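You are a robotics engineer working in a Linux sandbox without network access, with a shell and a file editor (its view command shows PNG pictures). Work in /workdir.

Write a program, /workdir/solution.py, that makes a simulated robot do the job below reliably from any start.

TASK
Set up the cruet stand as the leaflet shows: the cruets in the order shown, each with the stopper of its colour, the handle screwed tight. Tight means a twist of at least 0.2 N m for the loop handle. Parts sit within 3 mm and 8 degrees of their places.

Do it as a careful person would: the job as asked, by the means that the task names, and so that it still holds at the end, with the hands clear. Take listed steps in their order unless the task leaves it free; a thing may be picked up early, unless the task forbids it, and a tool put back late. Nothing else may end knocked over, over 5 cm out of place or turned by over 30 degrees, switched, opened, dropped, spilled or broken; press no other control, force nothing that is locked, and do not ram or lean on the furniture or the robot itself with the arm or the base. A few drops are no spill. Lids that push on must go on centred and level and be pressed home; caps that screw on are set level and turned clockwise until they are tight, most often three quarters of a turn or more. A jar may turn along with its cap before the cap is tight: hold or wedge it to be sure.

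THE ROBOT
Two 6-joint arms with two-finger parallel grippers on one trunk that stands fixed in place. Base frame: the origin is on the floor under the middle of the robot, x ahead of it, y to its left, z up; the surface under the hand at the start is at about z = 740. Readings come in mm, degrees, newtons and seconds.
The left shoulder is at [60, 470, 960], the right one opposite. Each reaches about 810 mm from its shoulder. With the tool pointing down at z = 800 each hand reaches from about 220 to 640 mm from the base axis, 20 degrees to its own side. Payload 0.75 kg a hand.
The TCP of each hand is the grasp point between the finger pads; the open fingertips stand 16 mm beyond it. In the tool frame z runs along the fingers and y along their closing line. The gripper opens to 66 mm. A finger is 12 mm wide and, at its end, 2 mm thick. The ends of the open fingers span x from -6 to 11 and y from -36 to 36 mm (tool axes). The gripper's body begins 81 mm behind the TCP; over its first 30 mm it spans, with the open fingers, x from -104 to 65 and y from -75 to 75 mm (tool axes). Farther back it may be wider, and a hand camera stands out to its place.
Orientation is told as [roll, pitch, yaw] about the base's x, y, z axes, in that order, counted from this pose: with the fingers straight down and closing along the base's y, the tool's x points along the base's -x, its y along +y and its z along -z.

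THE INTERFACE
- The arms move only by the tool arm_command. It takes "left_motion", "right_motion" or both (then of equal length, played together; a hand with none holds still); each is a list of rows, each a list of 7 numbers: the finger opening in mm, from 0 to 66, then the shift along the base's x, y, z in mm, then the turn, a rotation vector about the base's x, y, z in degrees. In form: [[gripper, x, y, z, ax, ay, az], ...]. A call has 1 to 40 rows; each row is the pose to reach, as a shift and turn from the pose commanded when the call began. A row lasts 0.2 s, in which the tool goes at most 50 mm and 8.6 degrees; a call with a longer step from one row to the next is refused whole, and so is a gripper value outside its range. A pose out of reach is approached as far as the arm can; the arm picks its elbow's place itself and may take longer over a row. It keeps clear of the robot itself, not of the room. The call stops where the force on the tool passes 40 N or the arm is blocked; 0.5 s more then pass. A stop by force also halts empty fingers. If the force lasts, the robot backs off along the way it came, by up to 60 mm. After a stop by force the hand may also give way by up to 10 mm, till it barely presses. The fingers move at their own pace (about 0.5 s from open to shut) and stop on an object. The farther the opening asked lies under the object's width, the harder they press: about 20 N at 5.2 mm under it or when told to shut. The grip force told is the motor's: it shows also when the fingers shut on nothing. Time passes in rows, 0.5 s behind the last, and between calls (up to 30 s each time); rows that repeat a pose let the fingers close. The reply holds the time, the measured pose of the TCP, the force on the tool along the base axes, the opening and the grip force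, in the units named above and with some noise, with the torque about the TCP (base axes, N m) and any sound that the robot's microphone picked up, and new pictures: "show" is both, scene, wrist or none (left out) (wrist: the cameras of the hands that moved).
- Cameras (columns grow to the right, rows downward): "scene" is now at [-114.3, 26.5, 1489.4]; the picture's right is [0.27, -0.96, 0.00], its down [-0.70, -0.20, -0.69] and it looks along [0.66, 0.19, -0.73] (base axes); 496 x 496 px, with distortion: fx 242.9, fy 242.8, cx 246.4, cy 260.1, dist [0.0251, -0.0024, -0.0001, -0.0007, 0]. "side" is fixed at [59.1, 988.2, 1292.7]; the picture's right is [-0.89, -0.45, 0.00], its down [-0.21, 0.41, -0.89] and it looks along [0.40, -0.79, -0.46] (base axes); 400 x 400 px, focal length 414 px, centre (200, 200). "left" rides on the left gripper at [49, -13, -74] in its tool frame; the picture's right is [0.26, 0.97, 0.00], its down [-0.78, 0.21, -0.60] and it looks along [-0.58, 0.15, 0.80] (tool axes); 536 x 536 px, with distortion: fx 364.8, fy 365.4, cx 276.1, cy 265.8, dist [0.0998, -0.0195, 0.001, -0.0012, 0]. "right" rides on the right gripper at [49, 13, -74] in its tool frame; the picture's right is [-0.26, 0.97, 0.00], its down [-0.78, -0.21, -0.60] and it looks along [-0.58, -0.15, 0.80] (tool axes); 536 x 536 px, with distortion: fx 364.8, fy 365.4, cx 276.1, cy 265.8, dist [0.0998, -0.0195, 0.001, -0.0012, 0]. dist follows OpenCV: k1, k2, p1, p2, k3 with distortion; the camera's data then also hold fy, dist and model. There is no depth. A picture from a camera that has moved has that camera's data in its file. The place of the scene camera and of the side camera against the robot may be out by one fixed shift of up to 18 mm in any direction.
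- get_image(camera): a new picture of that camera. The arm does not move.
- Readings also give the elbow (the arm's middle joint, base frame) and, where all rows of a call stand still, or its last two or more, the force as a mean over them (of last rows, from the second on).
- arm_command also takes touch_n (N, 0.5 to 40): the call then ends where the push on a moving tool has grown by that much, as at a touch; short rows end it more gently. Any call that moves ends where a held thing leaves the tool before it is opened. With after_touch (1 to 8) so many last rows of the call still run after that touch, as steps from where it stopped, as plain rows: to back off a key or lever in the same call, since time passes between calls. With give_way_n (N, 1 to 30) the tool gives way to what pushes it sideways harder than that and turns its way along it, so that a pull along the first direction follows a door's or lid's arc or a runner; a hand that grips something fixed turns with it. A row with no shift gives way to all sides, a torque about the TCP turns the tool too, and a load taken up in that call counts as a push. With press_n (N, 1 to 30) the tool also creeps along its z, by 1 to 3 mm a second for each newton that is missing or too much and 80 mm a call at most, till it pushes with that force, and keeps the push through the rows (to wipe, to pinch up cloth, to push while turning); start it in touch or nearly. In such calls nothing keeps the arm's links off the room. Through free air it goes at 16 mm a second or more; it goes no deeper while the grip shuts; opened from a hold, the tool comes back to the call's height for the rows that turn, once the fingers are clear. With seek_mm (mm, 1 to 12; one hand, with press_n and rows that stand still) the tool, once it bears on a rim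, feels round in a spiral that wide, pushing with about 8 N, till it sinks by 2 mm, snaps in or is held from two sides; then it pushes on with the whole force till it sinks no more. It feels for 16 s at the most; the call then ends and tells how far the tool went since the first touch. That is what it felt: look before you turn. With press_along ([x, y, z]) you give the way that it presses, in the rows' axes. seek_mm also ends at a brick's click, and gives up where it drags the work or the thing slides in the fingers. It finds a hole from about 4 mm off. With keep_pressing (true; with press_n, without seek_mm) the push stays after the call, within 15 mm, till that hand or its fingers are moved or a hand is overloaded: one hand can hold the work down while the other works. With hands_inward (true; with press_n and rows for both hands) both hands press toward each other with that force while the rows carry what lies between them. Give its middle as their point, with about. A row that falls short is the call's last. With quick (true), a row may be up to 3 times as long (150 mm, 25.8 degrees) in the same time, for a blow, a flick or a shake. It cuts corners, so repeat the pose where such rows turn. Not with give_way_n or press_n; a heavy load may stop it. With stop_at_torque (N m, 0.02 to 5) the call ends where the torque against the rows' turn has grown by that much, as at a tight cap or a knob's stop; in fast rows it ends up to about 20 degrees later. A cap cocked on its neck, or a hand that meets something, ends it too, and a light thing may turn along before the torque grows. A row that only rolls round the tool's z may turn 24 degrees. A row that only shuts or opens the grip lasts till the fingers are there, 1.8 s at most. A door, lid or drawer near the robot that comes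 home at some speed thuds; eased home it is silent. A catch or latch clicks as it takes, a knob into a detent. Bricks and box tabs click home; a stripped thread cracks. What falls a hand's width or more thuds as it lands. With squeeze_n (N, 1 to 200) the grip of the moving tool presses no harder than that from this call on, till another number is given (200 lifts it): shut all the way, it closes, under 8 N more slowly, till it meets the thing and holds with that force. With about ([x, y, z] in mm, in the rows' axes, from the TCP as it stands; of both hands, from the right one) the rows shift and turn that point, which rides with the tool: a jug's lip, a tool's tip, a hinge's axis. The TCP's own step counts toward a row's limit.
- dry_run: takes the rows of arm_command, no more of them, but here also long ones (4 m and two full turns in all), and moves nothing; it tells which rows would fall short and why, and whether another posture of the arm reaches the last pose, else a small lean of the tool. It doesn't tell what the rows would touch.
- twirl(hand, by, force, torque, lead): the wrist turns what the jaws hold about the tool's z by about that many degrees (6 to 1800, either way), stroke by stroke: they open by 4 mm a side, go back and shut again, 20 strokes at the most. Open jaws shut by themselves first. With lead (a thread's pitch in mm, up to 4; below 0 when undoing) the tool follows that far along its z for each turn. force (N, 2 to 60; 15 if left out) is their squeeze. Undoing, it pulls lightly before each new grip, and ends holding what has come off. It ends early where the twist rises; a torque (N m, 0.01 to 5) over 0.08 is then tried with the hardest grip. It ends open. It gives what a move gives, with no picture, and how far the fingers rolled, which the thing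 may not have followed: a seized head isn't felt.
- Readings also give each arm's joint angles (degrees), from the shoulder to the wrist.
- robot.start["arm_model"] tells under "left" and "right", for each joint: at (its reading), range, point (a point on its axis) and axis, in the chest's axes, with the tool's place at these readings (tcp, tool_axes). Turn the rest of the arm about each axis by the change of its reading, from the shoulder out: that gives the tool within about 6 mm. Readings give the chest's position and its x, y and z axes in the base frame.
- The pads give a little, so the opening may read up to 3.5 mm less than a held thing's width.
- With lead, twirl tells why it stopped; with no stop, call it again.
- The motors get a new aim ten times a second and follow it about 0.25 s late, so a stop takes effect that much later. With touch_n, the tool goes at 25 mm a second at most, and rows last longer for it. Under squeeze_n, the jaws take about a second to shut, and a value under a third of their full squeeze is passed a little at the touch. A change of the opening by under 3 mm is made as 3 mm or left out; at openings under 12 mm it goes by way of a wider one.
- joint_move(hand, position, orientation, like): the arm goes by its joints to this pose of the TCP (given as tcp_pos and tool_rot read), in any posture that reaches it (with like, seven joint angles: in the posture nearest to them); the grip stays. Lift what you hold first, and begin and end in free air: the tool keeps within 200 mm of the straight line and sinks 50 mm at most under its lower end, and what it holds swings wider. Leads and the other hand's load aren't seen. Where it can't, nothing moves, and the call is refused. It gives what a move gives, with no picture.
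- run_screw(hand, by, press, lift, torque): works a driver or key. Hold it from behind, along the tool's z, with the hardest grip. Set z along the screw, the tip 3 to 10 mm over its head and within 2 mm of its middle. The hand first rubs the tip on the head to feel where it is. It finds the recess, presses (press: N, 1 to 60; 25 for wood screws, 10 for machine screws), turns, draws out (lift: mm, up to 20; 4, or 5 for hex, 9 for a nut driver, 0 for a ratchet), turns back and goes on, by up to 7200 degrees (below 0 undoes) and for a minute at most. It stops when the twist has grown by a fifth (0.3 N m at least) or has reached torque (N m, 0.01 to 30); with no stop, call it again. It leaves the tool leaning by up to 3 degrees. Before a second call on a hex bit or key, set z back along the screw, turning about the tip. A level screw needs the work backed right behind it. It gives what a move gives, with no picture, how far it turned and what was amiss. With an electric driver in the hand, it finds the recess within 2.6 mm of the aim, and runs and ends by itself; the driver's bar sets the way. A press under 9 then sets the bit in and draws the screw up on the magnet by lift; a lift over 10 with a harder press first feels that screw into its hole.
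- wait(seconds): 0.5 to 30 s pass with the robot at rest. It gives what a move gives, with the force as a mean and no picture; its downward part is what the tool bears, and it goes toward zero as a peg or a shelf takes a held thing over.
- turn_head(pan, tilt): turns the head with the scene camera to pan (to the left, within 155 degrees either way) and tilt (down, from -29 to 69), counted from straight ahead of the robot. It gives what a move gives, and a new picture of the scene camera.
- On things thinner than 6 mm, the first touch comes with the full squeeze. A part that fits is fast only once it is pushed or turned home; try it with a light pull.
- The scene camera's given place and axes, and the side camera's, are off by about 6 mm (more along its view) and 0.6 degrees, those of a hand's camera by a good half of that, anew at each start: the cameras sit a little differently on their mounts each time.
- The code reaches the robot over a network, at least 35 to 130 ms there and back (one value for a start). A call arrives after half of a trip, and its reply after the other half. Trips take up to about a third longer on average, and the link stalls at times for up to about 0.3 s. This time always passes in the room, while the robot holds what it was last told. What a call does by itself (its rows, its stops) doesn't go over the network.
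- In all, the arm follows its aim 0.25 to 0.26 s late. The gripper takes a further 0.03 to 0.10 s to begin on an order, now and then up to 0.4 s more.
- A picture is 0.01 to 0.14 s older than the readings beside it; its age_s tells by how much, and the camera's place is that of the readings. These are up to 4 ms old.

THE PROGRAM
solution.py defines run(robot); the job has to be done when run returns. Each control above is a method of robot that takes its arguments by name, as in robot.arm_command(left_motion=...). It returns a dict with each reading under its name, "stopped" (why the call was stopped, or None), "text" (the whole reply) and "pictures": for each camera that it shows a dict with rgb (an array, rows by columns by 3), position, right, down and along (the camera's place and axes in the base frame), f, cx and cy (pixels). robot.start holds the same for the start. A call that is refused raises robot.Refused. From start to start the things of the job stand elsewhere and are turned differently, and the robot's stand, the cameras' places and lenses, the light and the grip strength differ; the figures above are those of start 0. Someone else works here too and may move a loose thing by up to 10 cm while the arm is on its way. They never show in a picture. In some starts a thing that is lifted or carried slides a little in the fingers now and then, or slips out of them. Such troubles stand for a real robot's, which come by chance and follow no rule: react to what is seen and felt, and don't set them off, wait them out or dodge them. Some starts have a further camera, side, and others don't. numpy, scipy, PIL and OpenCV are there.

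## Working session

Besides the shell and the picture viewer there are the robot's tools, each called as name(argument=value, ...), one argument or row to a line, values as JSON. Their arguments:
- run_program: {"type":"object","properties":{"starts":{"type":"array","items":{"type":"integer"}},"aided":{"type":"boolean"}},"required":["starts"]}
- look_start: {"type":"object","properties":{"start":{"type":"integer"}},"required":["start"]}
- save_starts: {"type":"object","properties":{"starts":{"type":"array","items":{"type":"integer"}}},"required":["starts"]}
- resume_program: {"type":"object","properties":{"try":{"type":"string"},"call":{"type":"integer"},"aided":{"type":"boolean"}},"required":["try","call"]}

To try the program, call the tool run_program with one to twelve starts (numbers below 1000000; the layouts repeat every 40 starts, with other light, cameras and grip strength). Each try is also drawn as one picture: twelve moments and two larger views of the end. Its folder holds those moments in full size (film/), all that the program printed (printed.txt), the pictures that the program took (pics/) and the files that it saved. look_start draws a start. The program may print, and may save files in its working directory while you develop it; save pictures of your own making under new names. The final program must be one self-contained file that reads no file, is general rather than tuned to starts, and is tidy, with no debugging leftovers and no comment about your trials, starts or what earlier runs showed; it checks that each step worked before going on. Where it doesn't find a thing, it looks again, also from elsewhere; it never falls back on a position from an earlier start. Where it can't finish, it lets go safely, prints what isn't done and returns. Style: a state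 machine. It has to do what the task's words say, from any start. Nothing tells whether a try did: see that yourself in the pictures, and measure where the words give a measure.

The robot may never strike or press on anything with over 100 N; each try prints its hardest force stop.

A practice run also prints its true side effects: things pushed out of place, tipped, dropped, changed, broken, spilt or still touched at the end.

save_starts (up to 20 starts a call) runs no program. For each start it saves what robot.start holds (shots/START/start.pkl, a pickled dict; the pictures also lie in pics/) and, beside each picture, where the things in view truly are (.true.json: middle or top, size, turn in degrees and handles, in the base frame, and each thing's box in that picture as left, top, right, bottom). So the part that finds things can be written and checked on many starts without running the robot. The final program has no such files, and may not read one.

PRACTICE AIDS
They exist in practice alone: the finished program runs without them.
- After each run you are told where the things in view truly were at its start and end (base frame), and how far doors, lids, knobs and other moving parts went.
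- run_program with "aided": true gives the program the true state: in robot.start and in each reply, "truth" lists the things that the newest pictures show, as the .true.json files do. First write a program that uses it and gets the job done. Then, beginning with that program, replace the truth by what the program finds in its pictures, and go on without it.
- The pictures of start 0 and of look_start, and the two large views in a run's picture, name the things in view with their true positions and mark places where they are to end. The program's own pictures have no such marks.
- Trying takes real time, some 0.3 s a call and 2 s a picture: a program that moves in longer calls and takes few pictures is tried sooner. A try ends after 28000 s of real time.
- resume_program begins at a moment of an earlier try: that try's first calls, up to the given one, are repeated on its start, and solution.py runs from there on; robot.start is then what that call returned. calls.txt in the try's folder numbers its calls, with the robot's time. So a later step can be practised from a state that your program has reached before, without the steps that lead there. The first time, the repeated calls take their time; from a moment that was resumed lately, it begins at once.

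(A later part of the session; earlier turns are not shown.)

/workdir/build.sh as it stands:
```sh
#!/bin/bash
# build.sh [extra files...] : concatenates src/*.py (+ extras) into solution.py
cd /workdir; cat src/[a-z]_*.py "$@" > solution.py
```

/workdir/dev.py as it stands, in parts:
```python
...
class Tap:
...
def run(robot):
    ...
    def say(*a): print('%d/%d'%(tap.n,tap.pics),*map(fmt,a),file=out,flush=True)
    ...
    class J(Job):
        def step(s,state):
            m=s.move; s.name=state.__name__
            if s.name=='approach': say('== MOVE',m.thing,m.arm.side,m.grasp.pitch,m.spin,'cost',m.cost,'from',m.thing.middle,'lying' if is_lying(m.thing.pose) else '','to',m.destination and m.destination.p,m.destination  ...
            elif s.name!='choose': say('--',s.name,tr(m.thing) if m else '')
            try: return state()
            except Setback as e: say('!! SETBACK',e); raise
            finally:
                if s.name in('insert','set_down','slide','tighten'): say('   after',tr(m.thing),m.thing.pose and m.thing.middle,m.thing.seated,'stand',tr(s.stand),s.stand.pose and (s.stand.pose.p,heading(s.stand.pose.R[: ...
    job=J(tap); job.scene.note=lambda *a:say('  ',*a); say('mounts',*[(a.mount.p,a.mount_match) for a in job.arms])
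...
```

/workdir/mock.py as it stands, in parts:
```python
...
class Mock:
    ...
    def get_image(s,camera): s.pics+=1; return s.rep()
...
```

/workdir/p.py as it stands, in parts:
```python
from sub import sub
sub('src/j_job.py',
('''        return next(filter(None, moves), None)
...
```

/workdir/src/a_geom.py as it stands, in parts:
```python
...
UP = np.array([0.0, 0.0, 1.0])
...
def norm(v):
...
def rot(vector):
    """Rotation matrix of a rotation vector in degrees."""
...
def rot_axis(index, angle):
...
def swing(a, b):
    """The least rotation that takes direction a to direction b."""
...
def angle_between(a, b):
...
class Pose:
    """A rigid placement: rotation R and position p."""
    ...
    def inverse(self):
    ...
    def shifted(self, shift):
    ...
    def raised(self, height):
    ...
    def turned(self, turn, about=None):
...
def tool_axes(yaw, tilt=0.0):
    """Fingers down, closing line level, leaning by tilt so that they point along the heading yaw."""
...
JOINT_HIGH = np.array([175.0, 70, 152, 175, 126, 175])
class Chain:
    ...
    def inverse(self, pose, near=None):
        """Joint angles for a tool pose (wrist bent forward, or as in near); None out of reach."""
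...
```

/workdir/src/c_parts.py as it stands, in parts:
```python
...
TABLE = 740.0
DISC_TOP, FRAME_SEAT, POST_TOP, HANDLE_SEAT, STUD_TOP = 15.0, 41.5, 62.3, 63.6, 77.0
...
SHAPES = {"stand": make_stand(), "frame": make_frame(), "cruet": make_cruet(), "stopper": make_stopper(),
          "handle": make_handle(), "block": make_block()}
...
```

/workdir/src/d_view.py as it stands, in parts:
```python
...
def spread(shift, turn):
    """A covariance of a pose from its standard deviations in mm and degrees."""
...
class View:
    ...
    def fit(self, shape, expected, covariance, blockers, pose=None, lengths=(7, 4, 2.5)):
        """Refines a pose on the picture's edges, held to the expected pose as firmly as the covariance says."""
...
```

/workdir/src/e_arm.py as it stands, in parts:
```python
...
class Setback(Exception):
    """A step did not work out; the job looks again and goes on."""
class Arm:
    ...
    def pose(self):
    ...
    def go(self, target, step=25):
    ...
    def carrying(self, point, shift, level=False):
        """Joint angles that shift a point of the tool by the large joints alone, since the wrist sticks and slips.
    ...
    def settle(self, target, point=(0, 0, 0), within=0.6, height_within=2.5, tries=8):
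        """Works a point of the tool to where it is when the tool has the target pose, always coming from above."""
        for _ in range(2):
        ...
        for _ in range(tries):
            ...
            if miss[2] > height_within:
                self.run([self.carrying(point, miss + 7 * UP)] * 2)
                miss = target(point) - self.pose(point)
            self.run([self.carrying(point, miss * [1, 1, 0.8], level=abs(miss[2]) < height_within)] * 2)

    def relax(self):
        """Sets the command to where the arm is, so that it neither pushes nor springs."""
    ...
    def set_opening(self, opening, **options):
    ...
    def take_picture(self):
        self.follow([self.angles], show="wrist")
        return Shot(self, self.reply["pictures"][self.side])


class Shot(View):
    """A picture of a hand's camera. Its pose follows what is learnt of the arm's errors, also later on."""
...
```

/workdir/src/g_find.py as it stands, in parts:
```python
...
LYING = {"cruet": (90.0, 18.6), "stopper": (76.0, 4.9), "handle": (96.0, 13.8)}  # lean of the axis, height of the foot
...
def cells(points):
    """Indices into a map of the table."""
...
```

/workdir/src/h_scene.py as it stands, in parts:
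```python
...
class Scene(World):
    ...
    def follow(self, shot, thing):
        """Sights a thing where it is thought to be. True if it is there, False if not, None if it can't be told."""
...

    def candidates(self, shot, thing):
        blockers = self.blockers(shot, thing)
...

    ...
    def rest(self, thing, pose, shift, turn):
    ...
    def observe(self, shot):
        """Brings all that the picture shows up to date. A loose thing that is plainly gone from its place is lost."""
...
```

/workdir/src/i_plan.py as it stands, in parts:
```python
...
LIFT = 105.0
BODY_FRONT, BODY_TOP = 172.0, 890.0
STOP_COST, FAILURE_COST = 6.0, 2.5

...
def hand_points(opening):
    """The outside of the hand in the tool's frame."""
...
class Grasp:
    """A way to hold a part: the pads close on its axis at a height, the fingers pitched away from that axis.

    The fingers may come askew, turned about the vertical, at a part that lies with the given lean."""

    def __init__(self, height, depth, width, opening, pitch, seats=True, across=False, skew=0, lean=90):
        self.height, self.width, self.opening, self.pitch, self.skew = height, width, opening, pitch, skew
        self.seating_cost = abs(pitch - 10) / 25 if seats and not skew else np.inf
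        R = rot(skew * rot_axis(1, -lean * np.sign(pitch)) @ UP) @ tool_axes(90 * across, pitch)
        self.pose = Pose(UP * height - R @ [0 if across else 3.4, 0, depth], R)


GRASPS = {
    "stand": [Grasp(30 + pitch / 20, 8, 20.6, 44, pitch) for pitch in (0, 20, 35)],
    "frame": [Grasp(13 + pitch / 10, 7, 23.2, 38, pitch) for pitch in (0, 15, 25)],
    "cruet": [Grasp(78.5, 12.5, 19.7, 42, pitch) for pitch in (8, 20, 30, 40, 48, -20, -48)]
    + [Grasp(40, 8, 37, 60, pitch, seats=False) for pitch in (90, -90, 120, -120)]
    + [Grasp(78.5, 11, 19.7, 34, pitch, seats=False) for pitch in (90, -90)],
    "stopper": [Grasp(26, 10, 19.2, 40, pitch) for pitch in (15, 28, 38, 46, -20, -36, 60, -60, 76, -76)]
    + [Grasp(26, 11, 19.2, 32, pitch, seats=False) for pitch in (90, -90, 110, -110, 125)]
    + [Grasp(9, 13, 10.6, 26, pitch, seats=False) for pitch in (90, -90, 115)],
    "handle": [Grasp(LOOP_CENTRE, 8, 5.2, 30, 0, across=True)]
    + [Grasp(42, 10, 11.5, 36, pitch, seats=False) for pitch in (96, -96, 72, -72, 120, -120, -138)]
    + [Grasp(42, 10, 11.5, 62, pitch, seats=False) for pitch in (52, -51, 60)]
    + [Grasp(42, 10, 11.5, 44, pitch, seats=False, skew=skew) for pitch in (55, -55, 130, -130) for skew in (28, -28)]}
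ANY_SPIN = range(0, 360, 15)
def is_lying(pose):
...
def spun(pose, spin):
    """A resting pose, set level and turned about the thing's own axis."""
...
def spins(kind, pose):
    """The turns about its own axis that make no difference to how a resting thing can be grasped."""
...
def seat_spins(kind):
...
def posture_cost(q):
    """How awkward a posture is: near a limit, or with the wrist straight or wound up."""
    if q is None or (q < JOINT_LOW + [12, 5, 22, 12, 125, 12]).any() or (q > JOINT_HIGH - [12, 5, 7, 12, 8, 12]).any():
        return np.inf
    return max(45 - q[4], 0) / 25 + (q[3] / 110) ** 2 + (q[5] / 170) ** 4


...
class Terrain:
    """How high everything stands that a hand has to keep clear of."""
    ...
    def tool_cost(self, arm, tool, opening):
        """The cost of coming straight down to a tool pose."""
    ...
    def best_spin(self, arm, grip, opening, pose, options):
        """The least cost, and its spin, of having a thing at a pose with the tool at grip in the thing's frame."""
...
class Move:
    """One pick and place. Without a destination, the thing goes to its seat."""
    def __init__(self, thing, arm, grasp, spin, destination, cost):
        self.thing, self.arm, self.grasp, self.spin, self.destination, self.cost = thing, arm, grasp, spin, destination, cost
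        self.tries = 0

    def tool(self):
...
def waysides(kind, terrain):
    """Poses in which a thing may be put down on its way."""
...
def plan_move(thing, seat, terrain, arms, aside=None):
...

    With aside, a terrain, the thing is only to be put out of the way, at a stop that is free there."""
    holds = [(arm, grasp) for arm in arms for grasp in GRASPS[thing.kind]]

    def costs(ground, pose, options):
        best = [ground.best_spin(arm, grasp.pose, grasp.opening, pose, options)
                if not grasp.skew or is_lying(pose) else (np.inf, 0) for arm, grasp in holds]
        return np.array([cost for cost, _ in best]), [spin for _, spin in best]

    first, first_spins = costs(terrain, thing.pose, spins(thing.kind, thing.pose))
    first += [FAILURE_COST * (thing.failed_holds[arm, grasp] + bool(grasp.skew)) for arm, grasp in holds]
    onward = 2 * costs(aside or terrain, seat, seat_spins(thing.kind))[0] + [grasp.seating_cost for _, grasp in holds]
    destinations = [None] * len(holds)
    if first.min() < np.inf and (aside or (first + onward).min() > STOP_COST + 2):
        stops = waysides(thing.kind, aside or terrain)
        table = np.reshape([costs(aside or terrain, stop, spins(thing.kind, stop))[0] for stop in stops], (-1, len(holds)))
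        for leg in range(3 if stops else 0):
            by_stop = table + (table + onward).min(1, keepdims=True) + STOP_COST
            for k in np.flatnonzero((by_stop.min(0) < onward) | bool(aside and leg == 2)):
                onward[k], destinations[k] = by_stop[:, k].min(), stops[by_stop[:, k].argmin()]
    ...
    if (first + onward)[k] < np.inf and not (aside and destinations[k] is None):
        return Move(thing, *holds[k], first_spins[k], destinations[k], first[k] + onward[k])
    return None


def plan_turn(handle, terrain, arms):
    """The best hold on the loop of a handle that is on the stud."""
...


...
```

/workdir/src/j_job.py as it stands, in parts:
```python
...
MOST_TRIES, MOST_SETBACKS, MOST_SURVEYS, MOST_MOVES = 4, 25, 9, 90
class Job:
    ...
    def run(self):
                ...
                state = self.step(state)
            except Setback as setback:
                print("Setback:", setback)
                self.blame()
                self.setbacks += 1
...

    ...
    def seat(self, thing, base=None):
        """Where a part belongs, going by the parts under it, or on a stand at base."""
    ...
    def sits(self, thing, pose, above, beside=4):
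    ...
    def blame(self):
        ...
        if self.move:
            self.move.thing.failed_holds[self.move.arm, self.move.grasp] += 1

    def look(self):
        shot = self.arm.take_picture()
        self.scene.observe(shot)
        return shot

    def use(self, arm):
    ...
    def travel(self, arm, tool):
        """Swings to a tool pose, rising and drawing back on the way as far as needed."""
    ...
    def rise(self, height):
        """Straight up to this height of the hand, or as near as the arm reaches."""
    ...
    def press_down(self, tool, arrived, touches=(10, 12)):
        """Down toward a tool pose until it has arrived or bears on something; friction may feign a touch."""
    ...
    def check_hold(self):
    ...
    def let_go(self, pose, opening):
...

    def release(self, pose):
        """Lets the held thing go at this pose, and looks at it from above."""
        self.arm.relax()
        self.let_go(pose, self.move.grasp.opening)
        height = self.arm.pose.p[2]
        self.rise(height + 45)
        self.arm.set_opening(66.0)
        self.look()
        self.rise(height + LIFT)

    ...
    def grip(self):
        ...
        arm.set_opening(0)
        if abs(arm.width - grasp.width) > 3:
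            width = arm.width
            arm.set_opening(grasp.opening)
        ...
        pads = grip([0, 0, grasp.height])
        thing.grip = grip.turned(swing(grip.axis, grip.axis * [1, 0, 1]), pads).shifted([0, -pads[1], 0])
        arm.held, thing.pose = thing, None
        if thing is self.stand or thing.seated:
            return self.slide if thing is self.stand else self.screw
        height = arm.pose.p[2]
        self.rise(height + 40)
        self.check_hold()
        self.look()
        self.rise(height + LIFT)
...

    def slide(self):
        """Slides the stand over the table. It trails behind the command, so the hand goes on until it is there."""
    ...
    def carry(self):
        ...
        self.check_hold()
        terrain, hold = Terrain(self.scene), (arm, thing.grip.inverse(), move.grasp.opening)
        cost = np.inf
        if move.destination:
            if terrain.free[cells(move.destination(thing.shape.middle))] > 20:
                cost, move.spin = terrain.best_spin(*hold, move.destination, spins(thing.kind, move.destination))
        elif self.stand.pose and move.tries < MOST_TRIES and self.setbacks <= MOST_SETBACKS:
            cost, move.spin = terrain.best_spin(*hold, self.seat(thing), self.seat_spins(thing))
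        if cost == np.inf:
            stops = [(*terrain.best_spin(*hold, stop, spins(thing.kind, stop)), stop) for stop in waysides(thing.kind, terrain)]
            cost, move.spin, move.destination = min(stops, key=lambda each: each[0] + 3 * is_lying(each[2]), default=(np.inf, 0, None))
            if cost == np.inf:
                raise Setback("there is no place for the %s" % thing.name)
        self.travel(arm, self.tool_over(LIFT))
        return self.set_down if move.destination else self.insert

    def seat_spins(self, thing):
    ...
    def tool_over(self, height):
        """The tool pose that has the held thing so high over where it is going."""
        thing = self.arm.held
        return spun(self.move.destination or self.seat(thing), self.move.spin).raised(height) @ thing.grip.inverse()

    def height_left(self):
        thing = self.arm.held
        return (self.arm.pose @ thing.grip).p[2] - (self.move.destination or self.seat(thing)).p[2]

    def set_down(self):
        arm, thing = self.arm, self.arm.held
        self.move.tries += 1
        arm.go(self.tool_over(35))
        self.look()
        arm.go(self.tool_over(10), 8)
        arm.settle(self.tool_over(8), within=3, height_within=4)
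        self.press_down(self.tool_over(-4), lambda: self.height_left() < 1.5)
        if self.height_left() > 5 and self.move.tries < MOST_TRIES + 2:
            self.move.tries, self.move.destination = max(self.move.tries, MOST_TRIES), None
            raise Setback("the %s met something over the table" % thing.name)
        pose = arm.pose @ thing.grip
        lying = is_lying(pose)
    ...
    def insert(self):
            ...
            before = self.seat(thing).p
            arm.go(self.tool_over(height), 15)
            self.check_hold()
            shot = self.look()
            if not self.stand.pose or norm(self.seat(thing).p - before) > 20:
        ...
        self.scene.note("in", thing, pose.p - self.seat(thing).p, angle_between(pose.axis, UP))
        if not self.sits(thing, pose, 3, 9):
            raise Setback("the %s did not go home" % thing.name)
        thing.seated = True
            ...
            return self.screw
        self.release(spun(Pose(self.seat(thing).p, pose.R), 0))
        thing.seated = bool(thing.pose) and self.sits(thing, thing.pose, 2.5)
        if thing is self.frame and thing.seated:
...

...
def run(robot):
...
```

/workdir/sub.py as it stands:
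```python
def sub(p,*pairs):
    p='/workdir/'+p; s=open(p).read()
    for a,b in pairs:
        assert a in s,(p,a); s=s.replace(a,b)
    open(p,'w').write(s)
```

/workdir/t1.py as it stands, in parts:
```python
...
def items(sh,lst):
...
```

View /workdir/v/a.jpg

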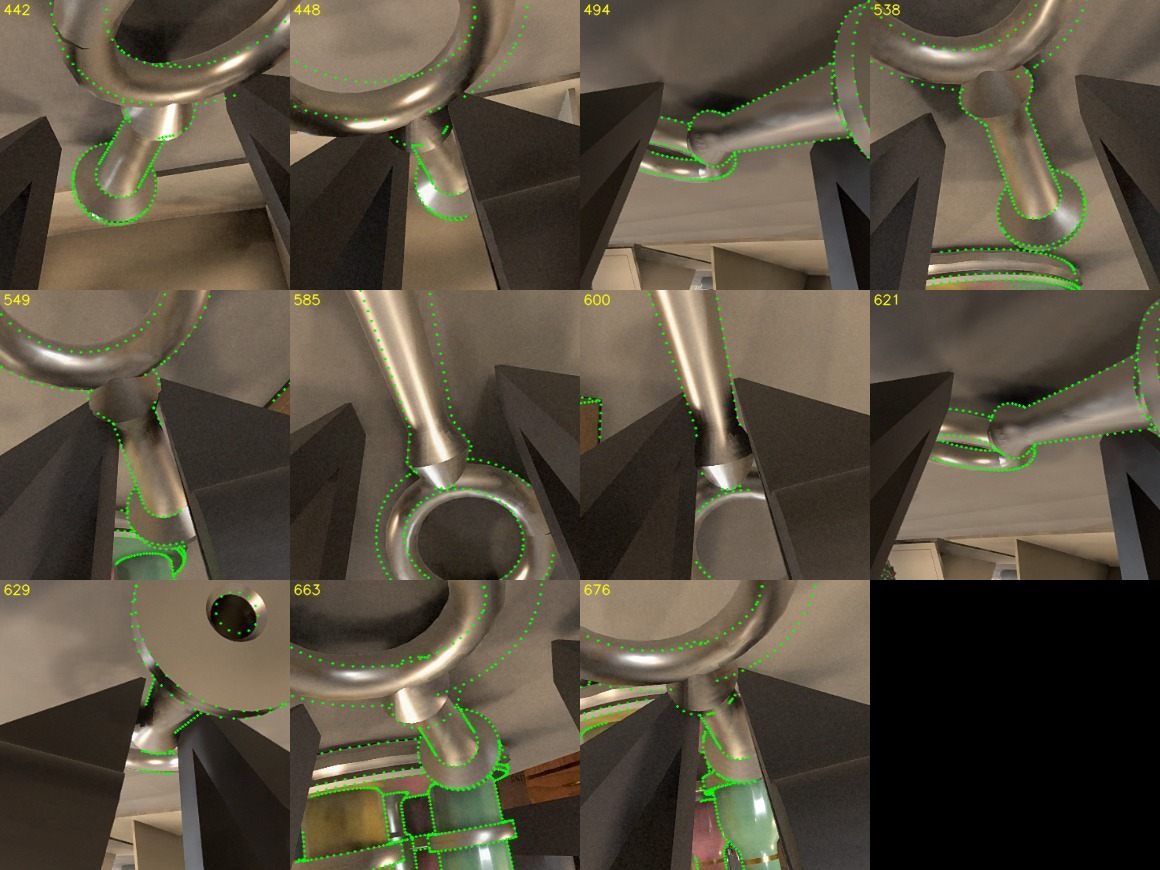

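```bash
cd /workdir && python3 - <<'E'
from sub import sub
sub('src/i_plan.py',
('''    The fingers may come askew, turned about the vertical, at a part that lies with the given lean."""

    def __init__(self, height, depth, width, opening, pitch, seats=True, across=False, skew=0, lean=90):
        self.height, self.width, self.opening, self.pitch, self.skew = height, width, opening, pitch, skew
        self.seating_cost = abs(pitch - 10) / 25 if seats and not skew else np.inf
        R = rot(skew * rot_axis(1, -lean * np.sign(pitch)) @ UP) @ tool_axes(90 * across, pitch)
        self.pose = Pose(UP * height - R @ [0 if across else 3.4, 0, depth], R)
''','''    In the part's frame, pose is the tool's before the fingers close, and hold is the tool's after that."""

    def __init__(self, height, depth, width, opening, pitch, seats=True, across=False):
        self.height, self.width, self.opening, self.pitch, self.skew, self.aligns = height, width, opening, pitch, 0, True
        self.seating_cost = abs(pitch - 10) / 25 if seats else np.inf
        R = tool_axes(90 * across, pitch)
        self.pose = self.hold = Pose(UP * height - R @ [0 if across else 3.4, 0, depth], R)

    def askew(self, kind, skew):
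        """Turns the grasp about the vertical for a lying part. All but a stopper swing into line as the fingers close."""
        self.skew, self.aligns, self.seating_cost = skew, kind != "stopper", np.inf
        self.pose = self.pose.turned(rot(skew * rot_axis(1, -LYING[kind][0] * np.sign(self.pitch)) @ UP), UP * self.height)
        self.hold = self.hold if self.aligns else self.pose
        return self

    def fits(self, width):
        return width > self.width / 2 and abs(width - self.width) < (15 if self.skew else 3)
'''),
('''for pitch in (0, 20, 35)],''','''for pitch in (0, 20, 35, 48)],'''),
('''    "frame": [Grasp(13 + pitch / 10, 7, 23.2, 38, pitch) for pitch in (0, 15, 25)],''',
 '''    "frame": [Grasp(13 + pitch / 10, 7, 23.2, 38, pitch, seats=pitch < 30) for pitch in (0, 15, 25, 40)],'''),
('''    + [Grasp(78.5, 11, 19.7, 34, pitch, seats=False) for pitch in (90, -90)],
''','''    + [Grasp(78.5, 11, 19.7, 34, pitch, seats=False) for pitch in (90, -90)]
    + [Grasp(35, 8, 37, 66, pitch).askew("cruet", skew) for pitch in (50, -50, 130, -130) for skew in (25, -25)],
'''),
('''    + [Grasp(9, 13, 10.6, 26, pitch, seats=False) for pitch in (90, -90, 115)],
''','''    + [Grasp(9, 13, 10.6, 26, pitch, seats=False) for pitch in (90, -90, 115)]
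    + [Grasp(26, 10, 28, opening, pitch).askew("stopper", side * skew) for pitch in (32, -32, 120, -120)
       for skew, opening in ((30, 44), (60, 62)) for side in (1, -1)]
    + [Grasp(21, 10, 35, 60, pitch).askew("stopper", skew) for pitch in (76, 55, -55, 32, -32) for skew in (90, -90)],
'''),
('''    + [Grasp(42, 10, 11.5, 44, pitch, seats=False, skew=skew) for pitch in (55, -55, 130, -130) for skew in (28, -28)]}''',
'''    + [Grasp(30, 10.5, 13, 66, pitch).askew("handle", skew) for pitch in (52, -51, 140, -140) for skew in (25, -25)]
    + [Grasp(26, 10.5, 13, 66, pitch).askew("handle", skew) for pitch in (140, -140) for skew in (42, -42)]}'''),
('''(q > JOINT_HIGH - [12, 5, 7, 12, 8, 12]).any():
        return np.inf
    return max(45 - q[4], 0) / 25 +''','''(q > JOINT_HIGH - [12, 3, 7, 12, 8, 12]).any():
        return np.inf
    return max(45 - q[4], 0) / 25 + max(q[1] - 63, 0) / 2 +'''),
('''        self.tries = 0
''','''        self.tries, self.origin, self.stop, self.false_stops = 0, None, None, []
'''),
('''    holds = [(arm, grasp) for arm in arms for grasp in GRASPS[thing.kind]]

    def costs(ground, pose, options):
        best = [ground.best_spin(arm, grasp.pose, grasp.opening, pose, options)
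                if not grasp.skew or is_lying(pose) else (np.inf, 0) for arm, grasp in holds]
        return np.array([cost for cost, _ in best]), [spin for _, spin in best]

    first, first_spins = costs(terrain, thing.pose, spins(thing.kind, thing.pose))
    first += [FAILURE_COST * (thing.failed_holds[arm, grasp] + bool(grasp.skew)) for arm, grasp in holds]
    onward = 2 * costs(aside or terrain, seat, seat_spins(thing.kind))[0] + [grasp.seating_cost for _, grasp in holds]
    destinations = [None] * len(holds)
    if first.min() < np.inf and (aside or (first + onward).min() > STOP_COST + 2):
        stops = waysides(thing.kind, aside or terrain)
        table = np.reshape([costs(aside or terrain, stop, spins(thing.kind, stop))[0] for stop in stops], (-1, len(holds)))
        for leg in range(3 if stops else 0):
            by_stop = table + (table + onward).min(1, keepdims=True) + STOP_COST
''','''    picks = {(arm, grasp): terrain.best_spin(arm, grasp.pose, grasp.opening, thing.pose, spins(thing.kind, thing.pose))
             for arm in arms for grasp in GRASPS[thing.kind] if is_lying(thing.pose) or not grasp.skew}
    holds = [(arm, grasp) for (arm, grasp), (cost, _) in picks.items() if cost < np.inf or not grasp.skew]
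    askew = np.array([bool(grasp.skew) for _, grasp in holds])

    def costs(pose, options):
        return np.array([(aside or terrain).best_spin(arm, grasp.hold, grasp.opening, pose, options)[0]
                         if is_lying(pose) or not grasp.skew else np.inf for arm, grasp in holds])

    first = np.array([picks[hold][0] + FAILURE_COST * thing.failed_holds[hold] for hold in holds]) + SKEW_COST * askew
    onward = 2 * costs(seat, seat_spins(thing.kind)) + [grasp.seating_cost for _, grasp in holds]
    destinations = [None] * len(holds)
    if first.min() < np.inf and (aside or (first + onward).min() > STOP_COST + 2):
        stops = waysides(thing.kind, aside or terrain)
        table = np.reshape([costs(stop, spins(thing.kind, stop)) for stop in stops], (-1, len(holds)))
        for leg in range(3 if stops else 0):
            by_stop = table + (table + onward)[:, ~askew].min(1, keepdims=True) + STOP_COST
'''),
("return Move(thing, *holds[k], first_spins[k], destinations[k]","return Move(thing, *holds[k], picks[holds[k]][1], destinations[k]"),
("STOP_COST, FAILURE_COST = 6.0, 2.5","STOP_COST, SKEW_COST, FAILURE_COST = 6.0, 4.0, 2.5"))

sub('src/e_arm.py',
('''                self.run([self.carrying(point, miss + 7 * UP)] * 2)
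                miss = target(point) - self.pose(point)
            self.run([self.carrying(point, miss * [1, 1, 0.8], level=abs(miss[2]) < height_within)] * 2)
''','''                self.run([self.carrying(point, miss + 12 * UP)] * 2)
                miss = target(point) - self.pose(point)
            share = 0.8 if self.way[1] > 0 else 0.45  # a shoulder that turns round runs on by some millimetres
            self.run([self.carrying(point, miss * [1, 1, share], level=abs(miss[2]) < height_within)] * 2)
'''),
('''        self.follow([self.angles], show="wrist")
        return Shot(self, self.reply["pictures"][self.side])
''','''        stopped = self.follow([self.angles], show="wrist")
        return Shot(self, (self.robot.get_image(camera=self.side) if stopped else self.reply)["pictures"][self.side])
'''))

sub('src/j_job.py',
('''            except Setback as setback:
                print("Setback:", setback)
''','''            except Exception as setback:
                print("Setback:", setback)
'''),
('''            self.move.thing.failed_holds[self.move.arm, self.move.grasp] += 1

    def look(self):
        shot = self.arm.take_picture()
''','''            self.move.thing.failed_holds[self.move.arm, self.move.grasp] += 1
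            self.move.false_stops += [self.move.stop.p] if self.move.stop else []

    def look(self):
        shot = self.arm.take_picture()
        self.check_hold()
'''),
('''    def release(self, pose):
        """Lets the held thing go at this pose, and looks at it from above."""
        self.arm.relax()
        self.let_go(pose, self.move.grasp.opening)
        height = self.arm.pose.p[2]
        self.rise(height + 45)
        self.arm.set_opening(66.0)
        self.look()
''','''    def release(self, *poses):
        """Lets the held thing go, and sees from above at which of these poses it has come to rest."""
        thing = self.arm.held
        self.arm.relax()
        self.let_go(poses[0], self.move.grasp.opening)
        height = self.arm.pose.p[2]
        self.rise(height + 45)
        self.arm.set_opening(66.0)
        shot = self.arm.take_picture()
        thing.pose = self.scene.likeliest(shot, thing, poses)
        self.scene.observe(shot)
'''),
('''        if abs(arm.width - grasp.width) > 3:
''','''        if not grasp.fits(arm.width):
'''),
('''        thing.grip = grip.turned(swing(grip.axis, grip.axis * [1, 0, 1]), pads).shifted([0, -pads[1], 0])
        arm.held, thing.pose = thing, None
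''','''        thing.grip = grip.turned(swing(grip.axis, grip.axis * [1, not grasp.aligns, 1]), pads).shifted([0, -pads[1], 0])
        arm.held, thing.pose, self.move.origin = thing, None, arm.pose
'''),
('''        self.rise(height + 40)
        self.check_hold()
''','''        self.rise(height + 40)
'''),
('''        terrain, hold = Terrain(self.scene), (arm, thing.grip.inverse(), move.grasp.opening)
        cost = np.inf
        if move.destination:
            if terrain.free[cells(move.destination(thing.shape.middle))] > 20:
                cost, move.spin = terrain.best_spin(*hold, move.destination, spins(thing.kind, move.destination))
        elif self.stand.pose and move.tries < MOST_TRIES and self.setbacks <= MOST_SETBACKS:
            cost, move.spin = terrain.best_spin(*hold, self.seat(thing), self.seat_spins(thing))
        if cost == np.inf:
            stops = [(*terrain.best_spin(*hold, stop, spins(thing.kind, stop)), stop) for stop in waysides(thing.kind, terrain)]
            cost, move.spin, move.destination = min(stops, key=lambda each: each[0] + 3 * is_lying(each[2]), default=(np.inf, 0, None))
            if cost == np.inf:
                raise Setback("there is no place for the %s" % thing.name)
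        self.travel(arm, self.tool_over(LIFT))
        return self.set_down if move.destination else self.insert
''','''        terrain = Terrain(self.scene)
        ready = self.stand.pose and (self.frame.seated or self.stand.shape is not SHAPES["stand"])
        if ready and not (move.destination or move.stop) and move.tries < MOST_TRIES and self.setbacks <= MOST_SETBACKS:
            cost, move.spin = terrain.best_spin(arm, thing.grip.inverse(), move.grasp.opening, self.seat(thing), self.seat_spins(thing))
            if cost < np.inf:
                self.travel(arm, self.tool_over(LIFT))
                return self.insert
        move.stop = plan_stop(move, terrain)
        self.travel(arm, move.stop.raised(LIFT))
        return self.set_down
'''),
('''        """The tool pose that has the held thing so high over where it is going."""
        thing = self.arm.held
        return spun(self.move.destination or self.seat(thing), self.move.spin).raised(height) @ thing.grip.inverse()

    def height_left(self):
        thing = self.arm.held
        return (self.arm.pose @ thing.grip).p[2] - (self.move.destination or self.seat(thing)).p[2]

    def set_down(self):
        arm, thing = self.arm, self.arm.held
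        self.move.tries += 1
        arm.go(self.tool_over(35))
        self.look()
        arm.go(self.tool_over(10), 8)
        arm.settle(self.tool_over(8), within=3, height_within=4)
        self.press_down(self.tool_over(-4), lambda: self.height_left() < 1.5)
        if self.height_left() > 5 and self.move.tries < MOST_TRIES + 2:
            self.move.tries, self.move.destination = max(self.move.tries, MOST_TRIES), None
            raise Setback("the %s met something over the table" % thing.name)
''','''        """The tool pose that has the held thing so high over its seat."""
        thing = self.arm.held
        return spun(self.seat(thing), self.move.spin).raised(height) @ thing.grip.inverse()

    def height_left(self):
        thing = self.arm.held
        return (self.arm.pose @ thing.grip).p[2] - self.seat(thing).p[2]

    def set_down(self):
        """Lowers the held thing at its stop until it, or a fingertip, is on the table."""
        arm, thing, move = self.arm, self.arm.held, self.move
        move.tries += 1
        axis, may_retry = thing.grip.axis, move.tries < 2 * MOST_TRIES
        arm.go(move.stop.raised(40))
        self.look()
        if may_retry and angle_between(axis, thing.grip.axis) > 4 and not move.grasp.skew:
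            self.rise(move.stop.p[2] + LIFT)
            return self.carry
        points = np.r_[thing.grip(np.concatenate(thing.shape.pieces)), hand_points(arm.width)]

        def clearance(tool):
            return tool(points)[:, 2].min() - TABLE

        tool = move.stop.raised(-clearance(move.stop))
        arm.go(tool.raised(10), 8)
        arm.settle(tool.raised(8), within=3, height_within=4)
        self.press_down(tool.raised(-4), lambda: clearance(arm.pose) < 1.5)
        if may_retry and clearance(arm.pose) > 6:
            raise Setback("the %s met something over the table" % thing.name)
'''),
('''            arm.go(self.tool_over(height), 15)
            self.check_hold()
''','''            arm.go(self.tool_over(height), 15)
'''),
('''        if not self.sits(thing, pose, 3, 9):
''','''        if not self.sits(thing, pose, POST_TOP - FRAME_SEAT if thing is self.frame else 3, 9):  # let go, it slides down its post
'''),
('''        self.release(spun(Pose(self.seat(thing).p, pose.R), 0))
        thing.seated =''','''        self.release(spun(Pose(self.seat(thing).p, pose.R), 0), *[pose] * (self.height_left() > 4))
        thing.seated ='''))
sub('src/i_plan.py',('''def plan_turn(handle''','''def plan_stop(move, terrain):
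    """The tool pose that rests a held thing on the table: at its planned stop, or at another, or where it was taken."""
    thing, grip, planned = move.thing, move.thing.grip.inverse(), move.destination
    options = [(grip, waysides(thing.kind, terrain))]
    if planned and terrain.free[cells(planned(thing.shape.middle))] > 20:
        options = [(grip, [planned]), (move.grasp.hold, [planned] * is_lying(planned))] + options
    for hold, stops in options:
        tools = [(spun(stop, spin) @ hold, 3 * is_lying(stop)) for stop in stops for spin in spins(thing.kind, stop)]
        costs = [terrain.tool_cost(move.arm, tool, move.grasp.opening) + extra
                 if all(norm(tool.p - place) > 50 for place in move.false_stops) else np.inf for tool, extra in tools]
        if min(costs, default=np.inf) < np.inf:
            return tools[np.argmin(costs)][0]
    return move.origin


def plan_turn(handle'''))
sub('src/h_scene.py',('''    def candidates(self''','''    def likeliest(self, shot, thing, poses):
        blockers = self.blockers(shot, thing)
        return max(poses, key=lambda pose: shot.fit(thing.shape, pose, spread(1.5, 1.5), blockers,
                                                    shot.slide(thing.shape, pose, 4, blockers)).match)

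    def candidates(self'''))
E
python3 t39.py | grep -v "skew 0" | awk 'NR%2==1' | cut -c1-150; python3 t38.py; python3 t36.py 027_start7 | head -4 | cut -c1-300
```

```text
cruet 35 pitch 50 skew 25 open 66 | stand lean 54 low 12.0 gap 7.5 ; lying lean 40 low 9.5 gap 7.4
cruet 35 pitch -50 skew 25 open 66 | stand lean 54 low 3.8 gap 7.8 ; lying lean 40 low 9.0 gap 7.7
cruet 35 pitch 130 skew 25 open 66 | lying lean 40 low 9.0 gap 5.6
cruet 35 pitch -130 skew 25 open 66 | lying lean 40 low 9.5 gap 5.1
stopper 26 pitch 32 skew 30 open 44 | stand lean 40 low 7.7 gap 5.3 ; lying lean 44 low 3.7 gap 8.4
stopper 26 pitch 32 skew 60 open 62 | lying lean 44 low 3.7 gap 7.6
stopper 26 pitch -32 skew 30 open 44 | stand lean 40 low 8.0 gap 5.4 ; lying lean 44 low 3.1 gap 8.4
stopper 26 pitch -32 skew 60 open 62 | lying lean 44 low 3.1 gap 7.6
stopper 26 pitch 120 skew 30 open 44 | lying lean 43 low 3.1 gap 9.1
stopper 26 pitch 120 skew 60 open 62 | lying lean 43 low 3.1 gap 7.8
stopper 26 pitch -120 skew 30 open 44 | lying lean 43 low 3.7 gap 9.1
stopper 26 pitch -120 skew 60 open 62 | lying lean 43 low 3.7 gap 7.8
stopper 21 pitch 76 skew 90 open 60 | lying lean 0 low 4.0 gap 8.6
stopper 21 pitch 55 skew 90 open 60 | lying lean 21 low 2.7 gap 8.5
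stopper 21 pitch -55 skew 90 open 60 | lying lean 21 low 2.4 gap 8.5
stopper 21 pitch 32 skew 90 open 60 | lying lean 44 low 2.5 gap 8.6
stopper 21 pitch -32 skew 90 open 60 | lying lean 44 low 1.9 gap 8.6
handle 30 pitch 52 skew 25 open 66 | stand lean 56 low 8.6 gap 3.6 ; lying lean 44 low 3.5 gap 6.9
handle 30 pitch -51 skew 25 open 66 | lying lean 45 low 3.0 gap 7.8
handle 30 pitch 140 skew 25 open 66 | lying lean 43 low 3.0 gap 9.9
handle 30 pitch -140 skew 25 open 66 | lying lean 43 low 3.5 gap 9.8
handle 26 pitch 140 skew 42 open 66 | lying lean 43 low 3.4 gap 6.3
handle 26 pitch -140 skew 42 open 66 | lying lean 43 low 3.9 gap 6.3
gap 200
handle standing 560 lying [620, 620, 620, 610, 620, 570, 620, 600, 580, 560, 590, 560, 570]
stopper standing 610 lying [590, 590, 600, 600, 600, 600, 530, 600, 610, 600, 600, 610, 600]
cruet standing 640 lying [600, 610, 610, 600, 610, 610, 590, 600, 630, 560, 640, 630, 570]
frame 530 stand 610
gap 60
handle standing 560 lying [620, 620, 620, 610, 620, 570, 410, 600, 580, 560, 590, 560, 570]
stopper standing 610 lying [590, 590, 600, 600, 600, 600, 530, 600, 610, 600, 600, 610, 600]
cruet standing 640 lying [600, 610, 610, 600, 610, 610, 410, 600, 450, 560, 640, 630, 570]
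frame 530 stand 610
681.9412320650097 handle [608.  30. 749.] -80 stand [554. 271. 740.]
   [('l', 140, np.float64(2.3))]
  seat [('l', 0, np.float64(1.0))] 12
23.192580705669958
```

```bash
cd /workdir && python3 - <<'E'
from sub import sub
sub('dev.py',("            except Setback as e: say('!! SETBACK',e); raise\n","            except Setback as e: say('!! SETBACK',e); raise\n            except Exception: say('!! CRASH'); print(traceback.format_exc(),file=out); raise\n"))
E
./build.sh dev.py; time python3 t28.py "range(40)" 2>&1 | cut -c1-230
```

```text
No way to go on was found; looking again.
0 Fl0:117/126 bCl8:64/122 yCl30:51/125 pCl30:58/141 gCr20^94/79 gCl20:68/132 pSl15:113/137 ySl15:84/120 bSl28:63/123 gSl38:58/139 Hl72^47/70 Hl0:103/122 3s
1 STAl20^69/44mm Fl15:89/81 bCl30:57/85 pCl40:58/101 gCr40^57/71 gCl20:75/87 yCr20^107/68 yCl20:75/67 pSl15:93/96 gSl15:86/83 bSr90~58/70 bSl38:67/87 ySr28^64/66 ySl15:77/66 Hl72^105/75 Hl0:111/62 8s
2 Fl0:126/103 gCl8:73/111 yCl30:59/99 pCr30^81/59 pCl8:107/116 bCr30^109/59 bCl8:107/103 ySl28:72/104 pSl15:52/117 gSl15:62/112 bSr28^65/62 bSl15:71/106 Hl72^71/88 Hl0:85/98 6s
3 STAl35^56/135mm Fl15:77/85 gCr20:65/68 pCr30:84/56 bCr40:106/56 yCr30:91/61 pSl28:61/103 gSr15:91/58 bSr38:120/51 ySr28:121/63 Hl52^122/82 Hl0:98/69 4s
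4 STAl0^56/45mm Fl15:93/88 bCl8:106/84 gCl8:89/78 pCl40:57/105 yCr20^95/77 yCl8:77/65 gSr38:72/57 ySl38:59/83 pSr60:120/54 bSr-20^92/75 bSl15:79/89 Hl-51^101/93 Hl0:129/69 8s
5 Fl15^61/109 STAl48^47/179mm Fl15:109/75 bCl8:84/69 yCr30^72/66 yCl20:80/67 pCr8^94/89 pCl20:70/94 gCr40:107/53 bSl15:81/77 gSl28:64/81 pSl15:83/92 ySr15^96/74 ySl15:78/60 Hl-96~92/97 Hl-51^75/93 Hl0:123/55 7s
6 Fl15:112/88 bCl8:105/83 gCl20:71/92 yCl30:50/84 pCr40:84/51 ySl15:87/76 bSl-76:50/74 pSl15:78/102 gSr28:101/60 Hr-51~54/54 Hr52^81/71 Hl0:71/73 5s
7 STAl0^52/60mm Fl15:112/90 pCl8:97/97 yCr40^54/70 yCl8:90/68 gCl48:42/93 bCr20^87/60 bCl8:90/81 ySl15:94/76 bSl28:58/90 pSl28:52/102 gSr-36^87/67 gSl15:91/91 STUCK survey 7s
8 Fl0:106/78 Hl72^100/90 gCl8:68/91 pCl20:50/102 yCl8:89/71 bCl40:50/74 ySl15:92/79 pSl28:59/100 gSl46:54/97 bSr15^90/66 bSl15:60/85 Hl0:119/74 4s
9 Hl-51^120/91 STAl20^55/90mm Fl15:85/76 pCl20:73/94 yCr40:85/52 bCr20^74/79 bCl8:88/70 gCr30:98/57 ySl15:88/62 gSr38:69/60 pSr15^106/80 pSl15:84/93 bSr15^97/80 bSl15:84/78 Hl0:111/57 8s
10 STAl20^67/59mm Fl15:104/83 pCl8:92/94 gCl8:75/81 bCl40:50/93 yCr40:122/52 gSl28:50/93 pSr15^89/71 pSl15:81/99 bSr15^66/71 bSl15:81/85 ySr46:87/59 Hl-96~127/99 Hl-51^75/92 Hl0:128/68 7s
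11 Fl0:101/92 pCl40:56/110 bCl40:50/104 gCr30:71/63 yCr40:98/56 pSl15:60/112 bSl15:63/102 ySr38:109/60 gSr28:108/61 Hl-51^76/83 Hl0:121/88 2s
12 Fl0:95/80 yCl20:76/85 bCl40:56/104 gCr30^80/57 gCl8:99/82 pCr-48^86/61 pCl8:99/100 pSl15:108/103 gSl15:60/88 ySl15:97/78 bSr15^97/66 bSl15:60/94 Hl52^98/86 Hl0:95/76 6s
13 STAl20^52/105mm Fl15:78/85 gCr30:100/63 pCr40:92/49 bCr40:82/51 yCr30:112/63 gSl15:71/90 pSl15:89/93 bSl15:75/72 ySr28:112/62 Hl96~111/102 Hl52^82/83 Hl0:100/62 3s
14 Fl0:86/88 pCl8:79/104 gCr40:61/58 bCr30^68/70 bCl8:99/102 yCr20^82/65 yCl8:99/84 ySl28:56/91 bSl28:68/109 gSr38:93/56 pSr46:75/53 Hl-51^125/86 Hl0:126/84 4s
15 STAl20^65/45mm Fl15:84/73 Hl-96~98/88 gCl20:98/79 pCl20:75/91 yCr30:65/64 bCr40:94/51 ySl15:82/56 pSl28:56/92 gSr15:84/66 bSr38:142/57 Hl-51^95/91 Hl0:127/51 3s
16 STAl20^62/90mm Fl0:126/77 gCl8:78/77 pCr48:69/53 bCr20^86/70 bCl20:60/95 yCr20^86/70 yCl20:60/81 gSl15:80/84 bSl28:49/98 pSl15:68/100 ySr15^97/71 ySl15:85/77 Hl52^74/95 Hl0:112/73 6s
17 Fl15^92/68 STAl20^54/90mm Fl15:68/80 gCl20:61/77 bCr30^60/75 bCl20:69/87 yCr8^86/81 yCl20:62/69 pCr48:81/56 bSl15:93/83 pSl15:82/90 gSr38:94/53 ySr15^88/79 ySl15:74/62 Hl96~110/110 Hl-51^96/95 Hl0:109/55 8s
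18 STAl20^59/75mm Fl15:97/76 gCr20:108/61 bCr40:85/53 pCr40:107/60 yCr30:130/63 gSl15:80/78 ySr28:85/62 bSr38:78/48 pSr38:141/56 Hl-96~113/94 Hl-51^74/88 Hl0:122/52 6s
19 Fl0:100/77 yCl20:60/82 gCl30:65/92 bCl20:54/93 pCl40:54/106 pSl15:120/101 bSl15:115/94 gSr-36^62/63 gSl15:71/86 ySr-36^84/63 ySl15:71/76 Hl72^77/89 Hl0:120/73 7s
20 Fl15:91/84 gCr20:87/59 yCr40:70/60 bCr48:89/47 pCr30:79/54 bSl15:85/87 ySr38:105/56 pSr38:114/57 gSr28:111/67 Hl120~66/113 Hl-51^105/86 Hl0:123/62 4s
21 STAl20^72/45mm Fl15:85/78 Hl-96~107/92 bCl40:58/90 gCr30:88/63 yCr48:58/57 pCr40:103/55 bSl15:79/79 pSl15:64/94 ySr38:72/61 gSr28:105/63 Hl-51^94/95 Hl0:114/59 5s
22 Fl0:90/98 pCl30:56/117 bCr48:86/49 gCr20:98/57 yCr30:130/54 bSl15:53/105 gSl15:53/105 ySl15:68/97 pSr38:92/55 Hl-138~90/110 Hl-51^67/80 Hl0:119/94 4s
23 Fl0:96/80 bCl20:70/97 gCl8:86/85 yCr20:74/59 pCr30:94/63 pSr28:82/63 ySl15:70/80 bSl28:58/99 gSr15:87/67 Hl-120~114/69 Hl-51^83/85 Hl0:121/76 4s
24 Fl0:85/94 Hl72^133/81 pCl30:60/115 gCr30:60/64 bCr20^75/76 bCl30:59/107 yCr40:101/59 pSl15:54/112 ySl28:64/96 gSr28:87/64 bSr15^83/77 bSl15:81/102 Hl0:110/90 6s
25 STAl20^69/75mm Fl15:75/87 bCl20:72/90 gCr30:73/66 yCl30:53/81 pCr40:107/55 pSr38:76/58 bSr46:84/47 ySr38:110/58 gSr28:85/66 Hl-96~118/105 Hl-51^86/104 Hl0:115/69 6s
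26 STAl20^61/90mm Fl15:95/89 gCr30:73/63 pCr40:57/49 bCr48:85/47 yCr30:84/53 gSr28:92/60 bSr15^90/76 bSl15:76/82 ySr28:125/52 pSr46:77/56 Hr-96~86/68 Hl72^69/91 Hl0:113/69 9s
27 Hl72^45/100 STAl35^58/135mm Fl15:94/78 gCl8:67/74 pCl20:55/94 yCr20^69/84 yCl20:84/73 bCr8^100/76 bCl8:76/72 pSl-20:74/81 ySr-20^106/74 ySl15:78/65 bSr-20^115/74 bSl15:78/80 gSr38:108/54 Hl0:107/60 9s
28 Fl15:119/72 gCl8:95/72 yCl40:57/72 bCr20^87/76 bCl8:90/65 pCl48:48/101 bSl15:76/74 pSl46:50/89 gSr46:70/54 ySr-20^100/74 ySl15:86/60 Hl-120~109/114 Hl-51^116/94 Hl0:122/55 9s
29 Fl0:113/82 yCl8:80/75 pCl8:112/101 gCl20:52/85 bCl30:54/101 pSl15:99/105 gSl15:101/91 bSr15^92/66 bSl15:60/97 ySl46:49/88 Hl-96~120/120 Hl-51^119/96 Hl0:119/78 7s
30 Fl15:87/81 Hl72^102/84 pCl30:58/98 bCl8:90/75 yCr40:93/54 gCr30:105/57 bSl15:106/82 ySl28:51/79 pSl15:59/97 gSr38:87/60 Hl0:116/64 2s
31 Fl15:92/77 gCl30:61/87 bCl40:55/80 yCl48:45/69 pCr-48^81/55 pCl8:71/82 gSl15:57/81 ySl15:86/59 bSr38^53/65 bSl15:92/67 pSr-36^89/68 pSl15:92/89 Hl52^127/90 Hl0:96/52 8s
32 STAl20^70/59mm Fl15:75/84 gCl30^62/92 pSl-90~61/113 gCl8:82/79 pCl48:48/92 bCr20^72/78 bCl8:75/79 yCr48:108/50 bSl15:98/86 pSl-20:89/85 ySr38:44/53 gSr28:66/56 Hl52^136/98 Hl0:112/67 8s
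33 STAl20^49/105mm Fl15:79/78 gCr30:77/52 bCl20:60/83 yCr48:74/52 pCr40^80/53 pCl8:108/89 gSl15:87/80 bSl28:67/87 ySr46:87/54 pSr28^65/89 pSl15:70/95 Hl96~103/103 Hl-51^82/97 Hl0:111/60 9s
34 Fl0:113/84 Hl72^106/72 pCl20:61/106 yCl20:73/88 bCl8:55/86 gCr40^65/58 gCl20:69/100 bSl15:63/93 gSl28:54/103 pSl15:89/106 ySl38:58/84 Hl0:114/80 3s
35 Fl15:102/81 yCl40:56/81 pCr48:71/53 gCl20:61/85 bCr20^106/58 bCl40:51/91 ySr38:61/48 gSl15:88/84 pSl28:49/100 bSl38:50/89 Hl-51^128/91 Hl0:127/64 5s
36 Fl15:103/76 pCl30:60/93 gCr30:62/62 bCl48:47/91 yCl30:54/70 pSr46:58/60 gSr28:86/63 bSr15^86/77 bSl15:86/77 ySr38:109/54 Hl-96~99/84 Hl-51^87/87 Hl0:122/56 8s
37 STAl0^53/45mm Fl15:124/84 gCr40:75/57 bCl48:41/83 pCr30^72/68 pCl8:101/94 yCr-48^92/63 yCl8:101/62 bSl15:80/86 ySl15:88/70 pSr15^97/78 pSl15:87/99 gSr38:91/59 Hl-51^131/98 Hl0:119/67 7s
38 STAl20^69/74mm Fl15:108/79 gCl8:76/75 pCr20^75/79 pCl8:88/90 yCr30^82/84 yCl20:94/74 bCr20^118/79 bCl8:88/73 bSl15:94/80 ySl28:59/74 pSr15^65/69 pSl15:86/96 gSr-20^107/69 gSl15:86/83 Hl72^123/87 Hl0:112/61 10s
39 Fl15:119/86 gCl20:54/89 bCl30:58/94 yCl30:62/83 pCr30:85/64 pSl15:118/97 bSr38:60/58 ySr28:82/68 gSr15:120/65 Hl96~50/94 Hl-51^76/91 Hl0:126/68 3s
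real	2m2.366s
user	3m57.454s
sys	0m0.079s
```

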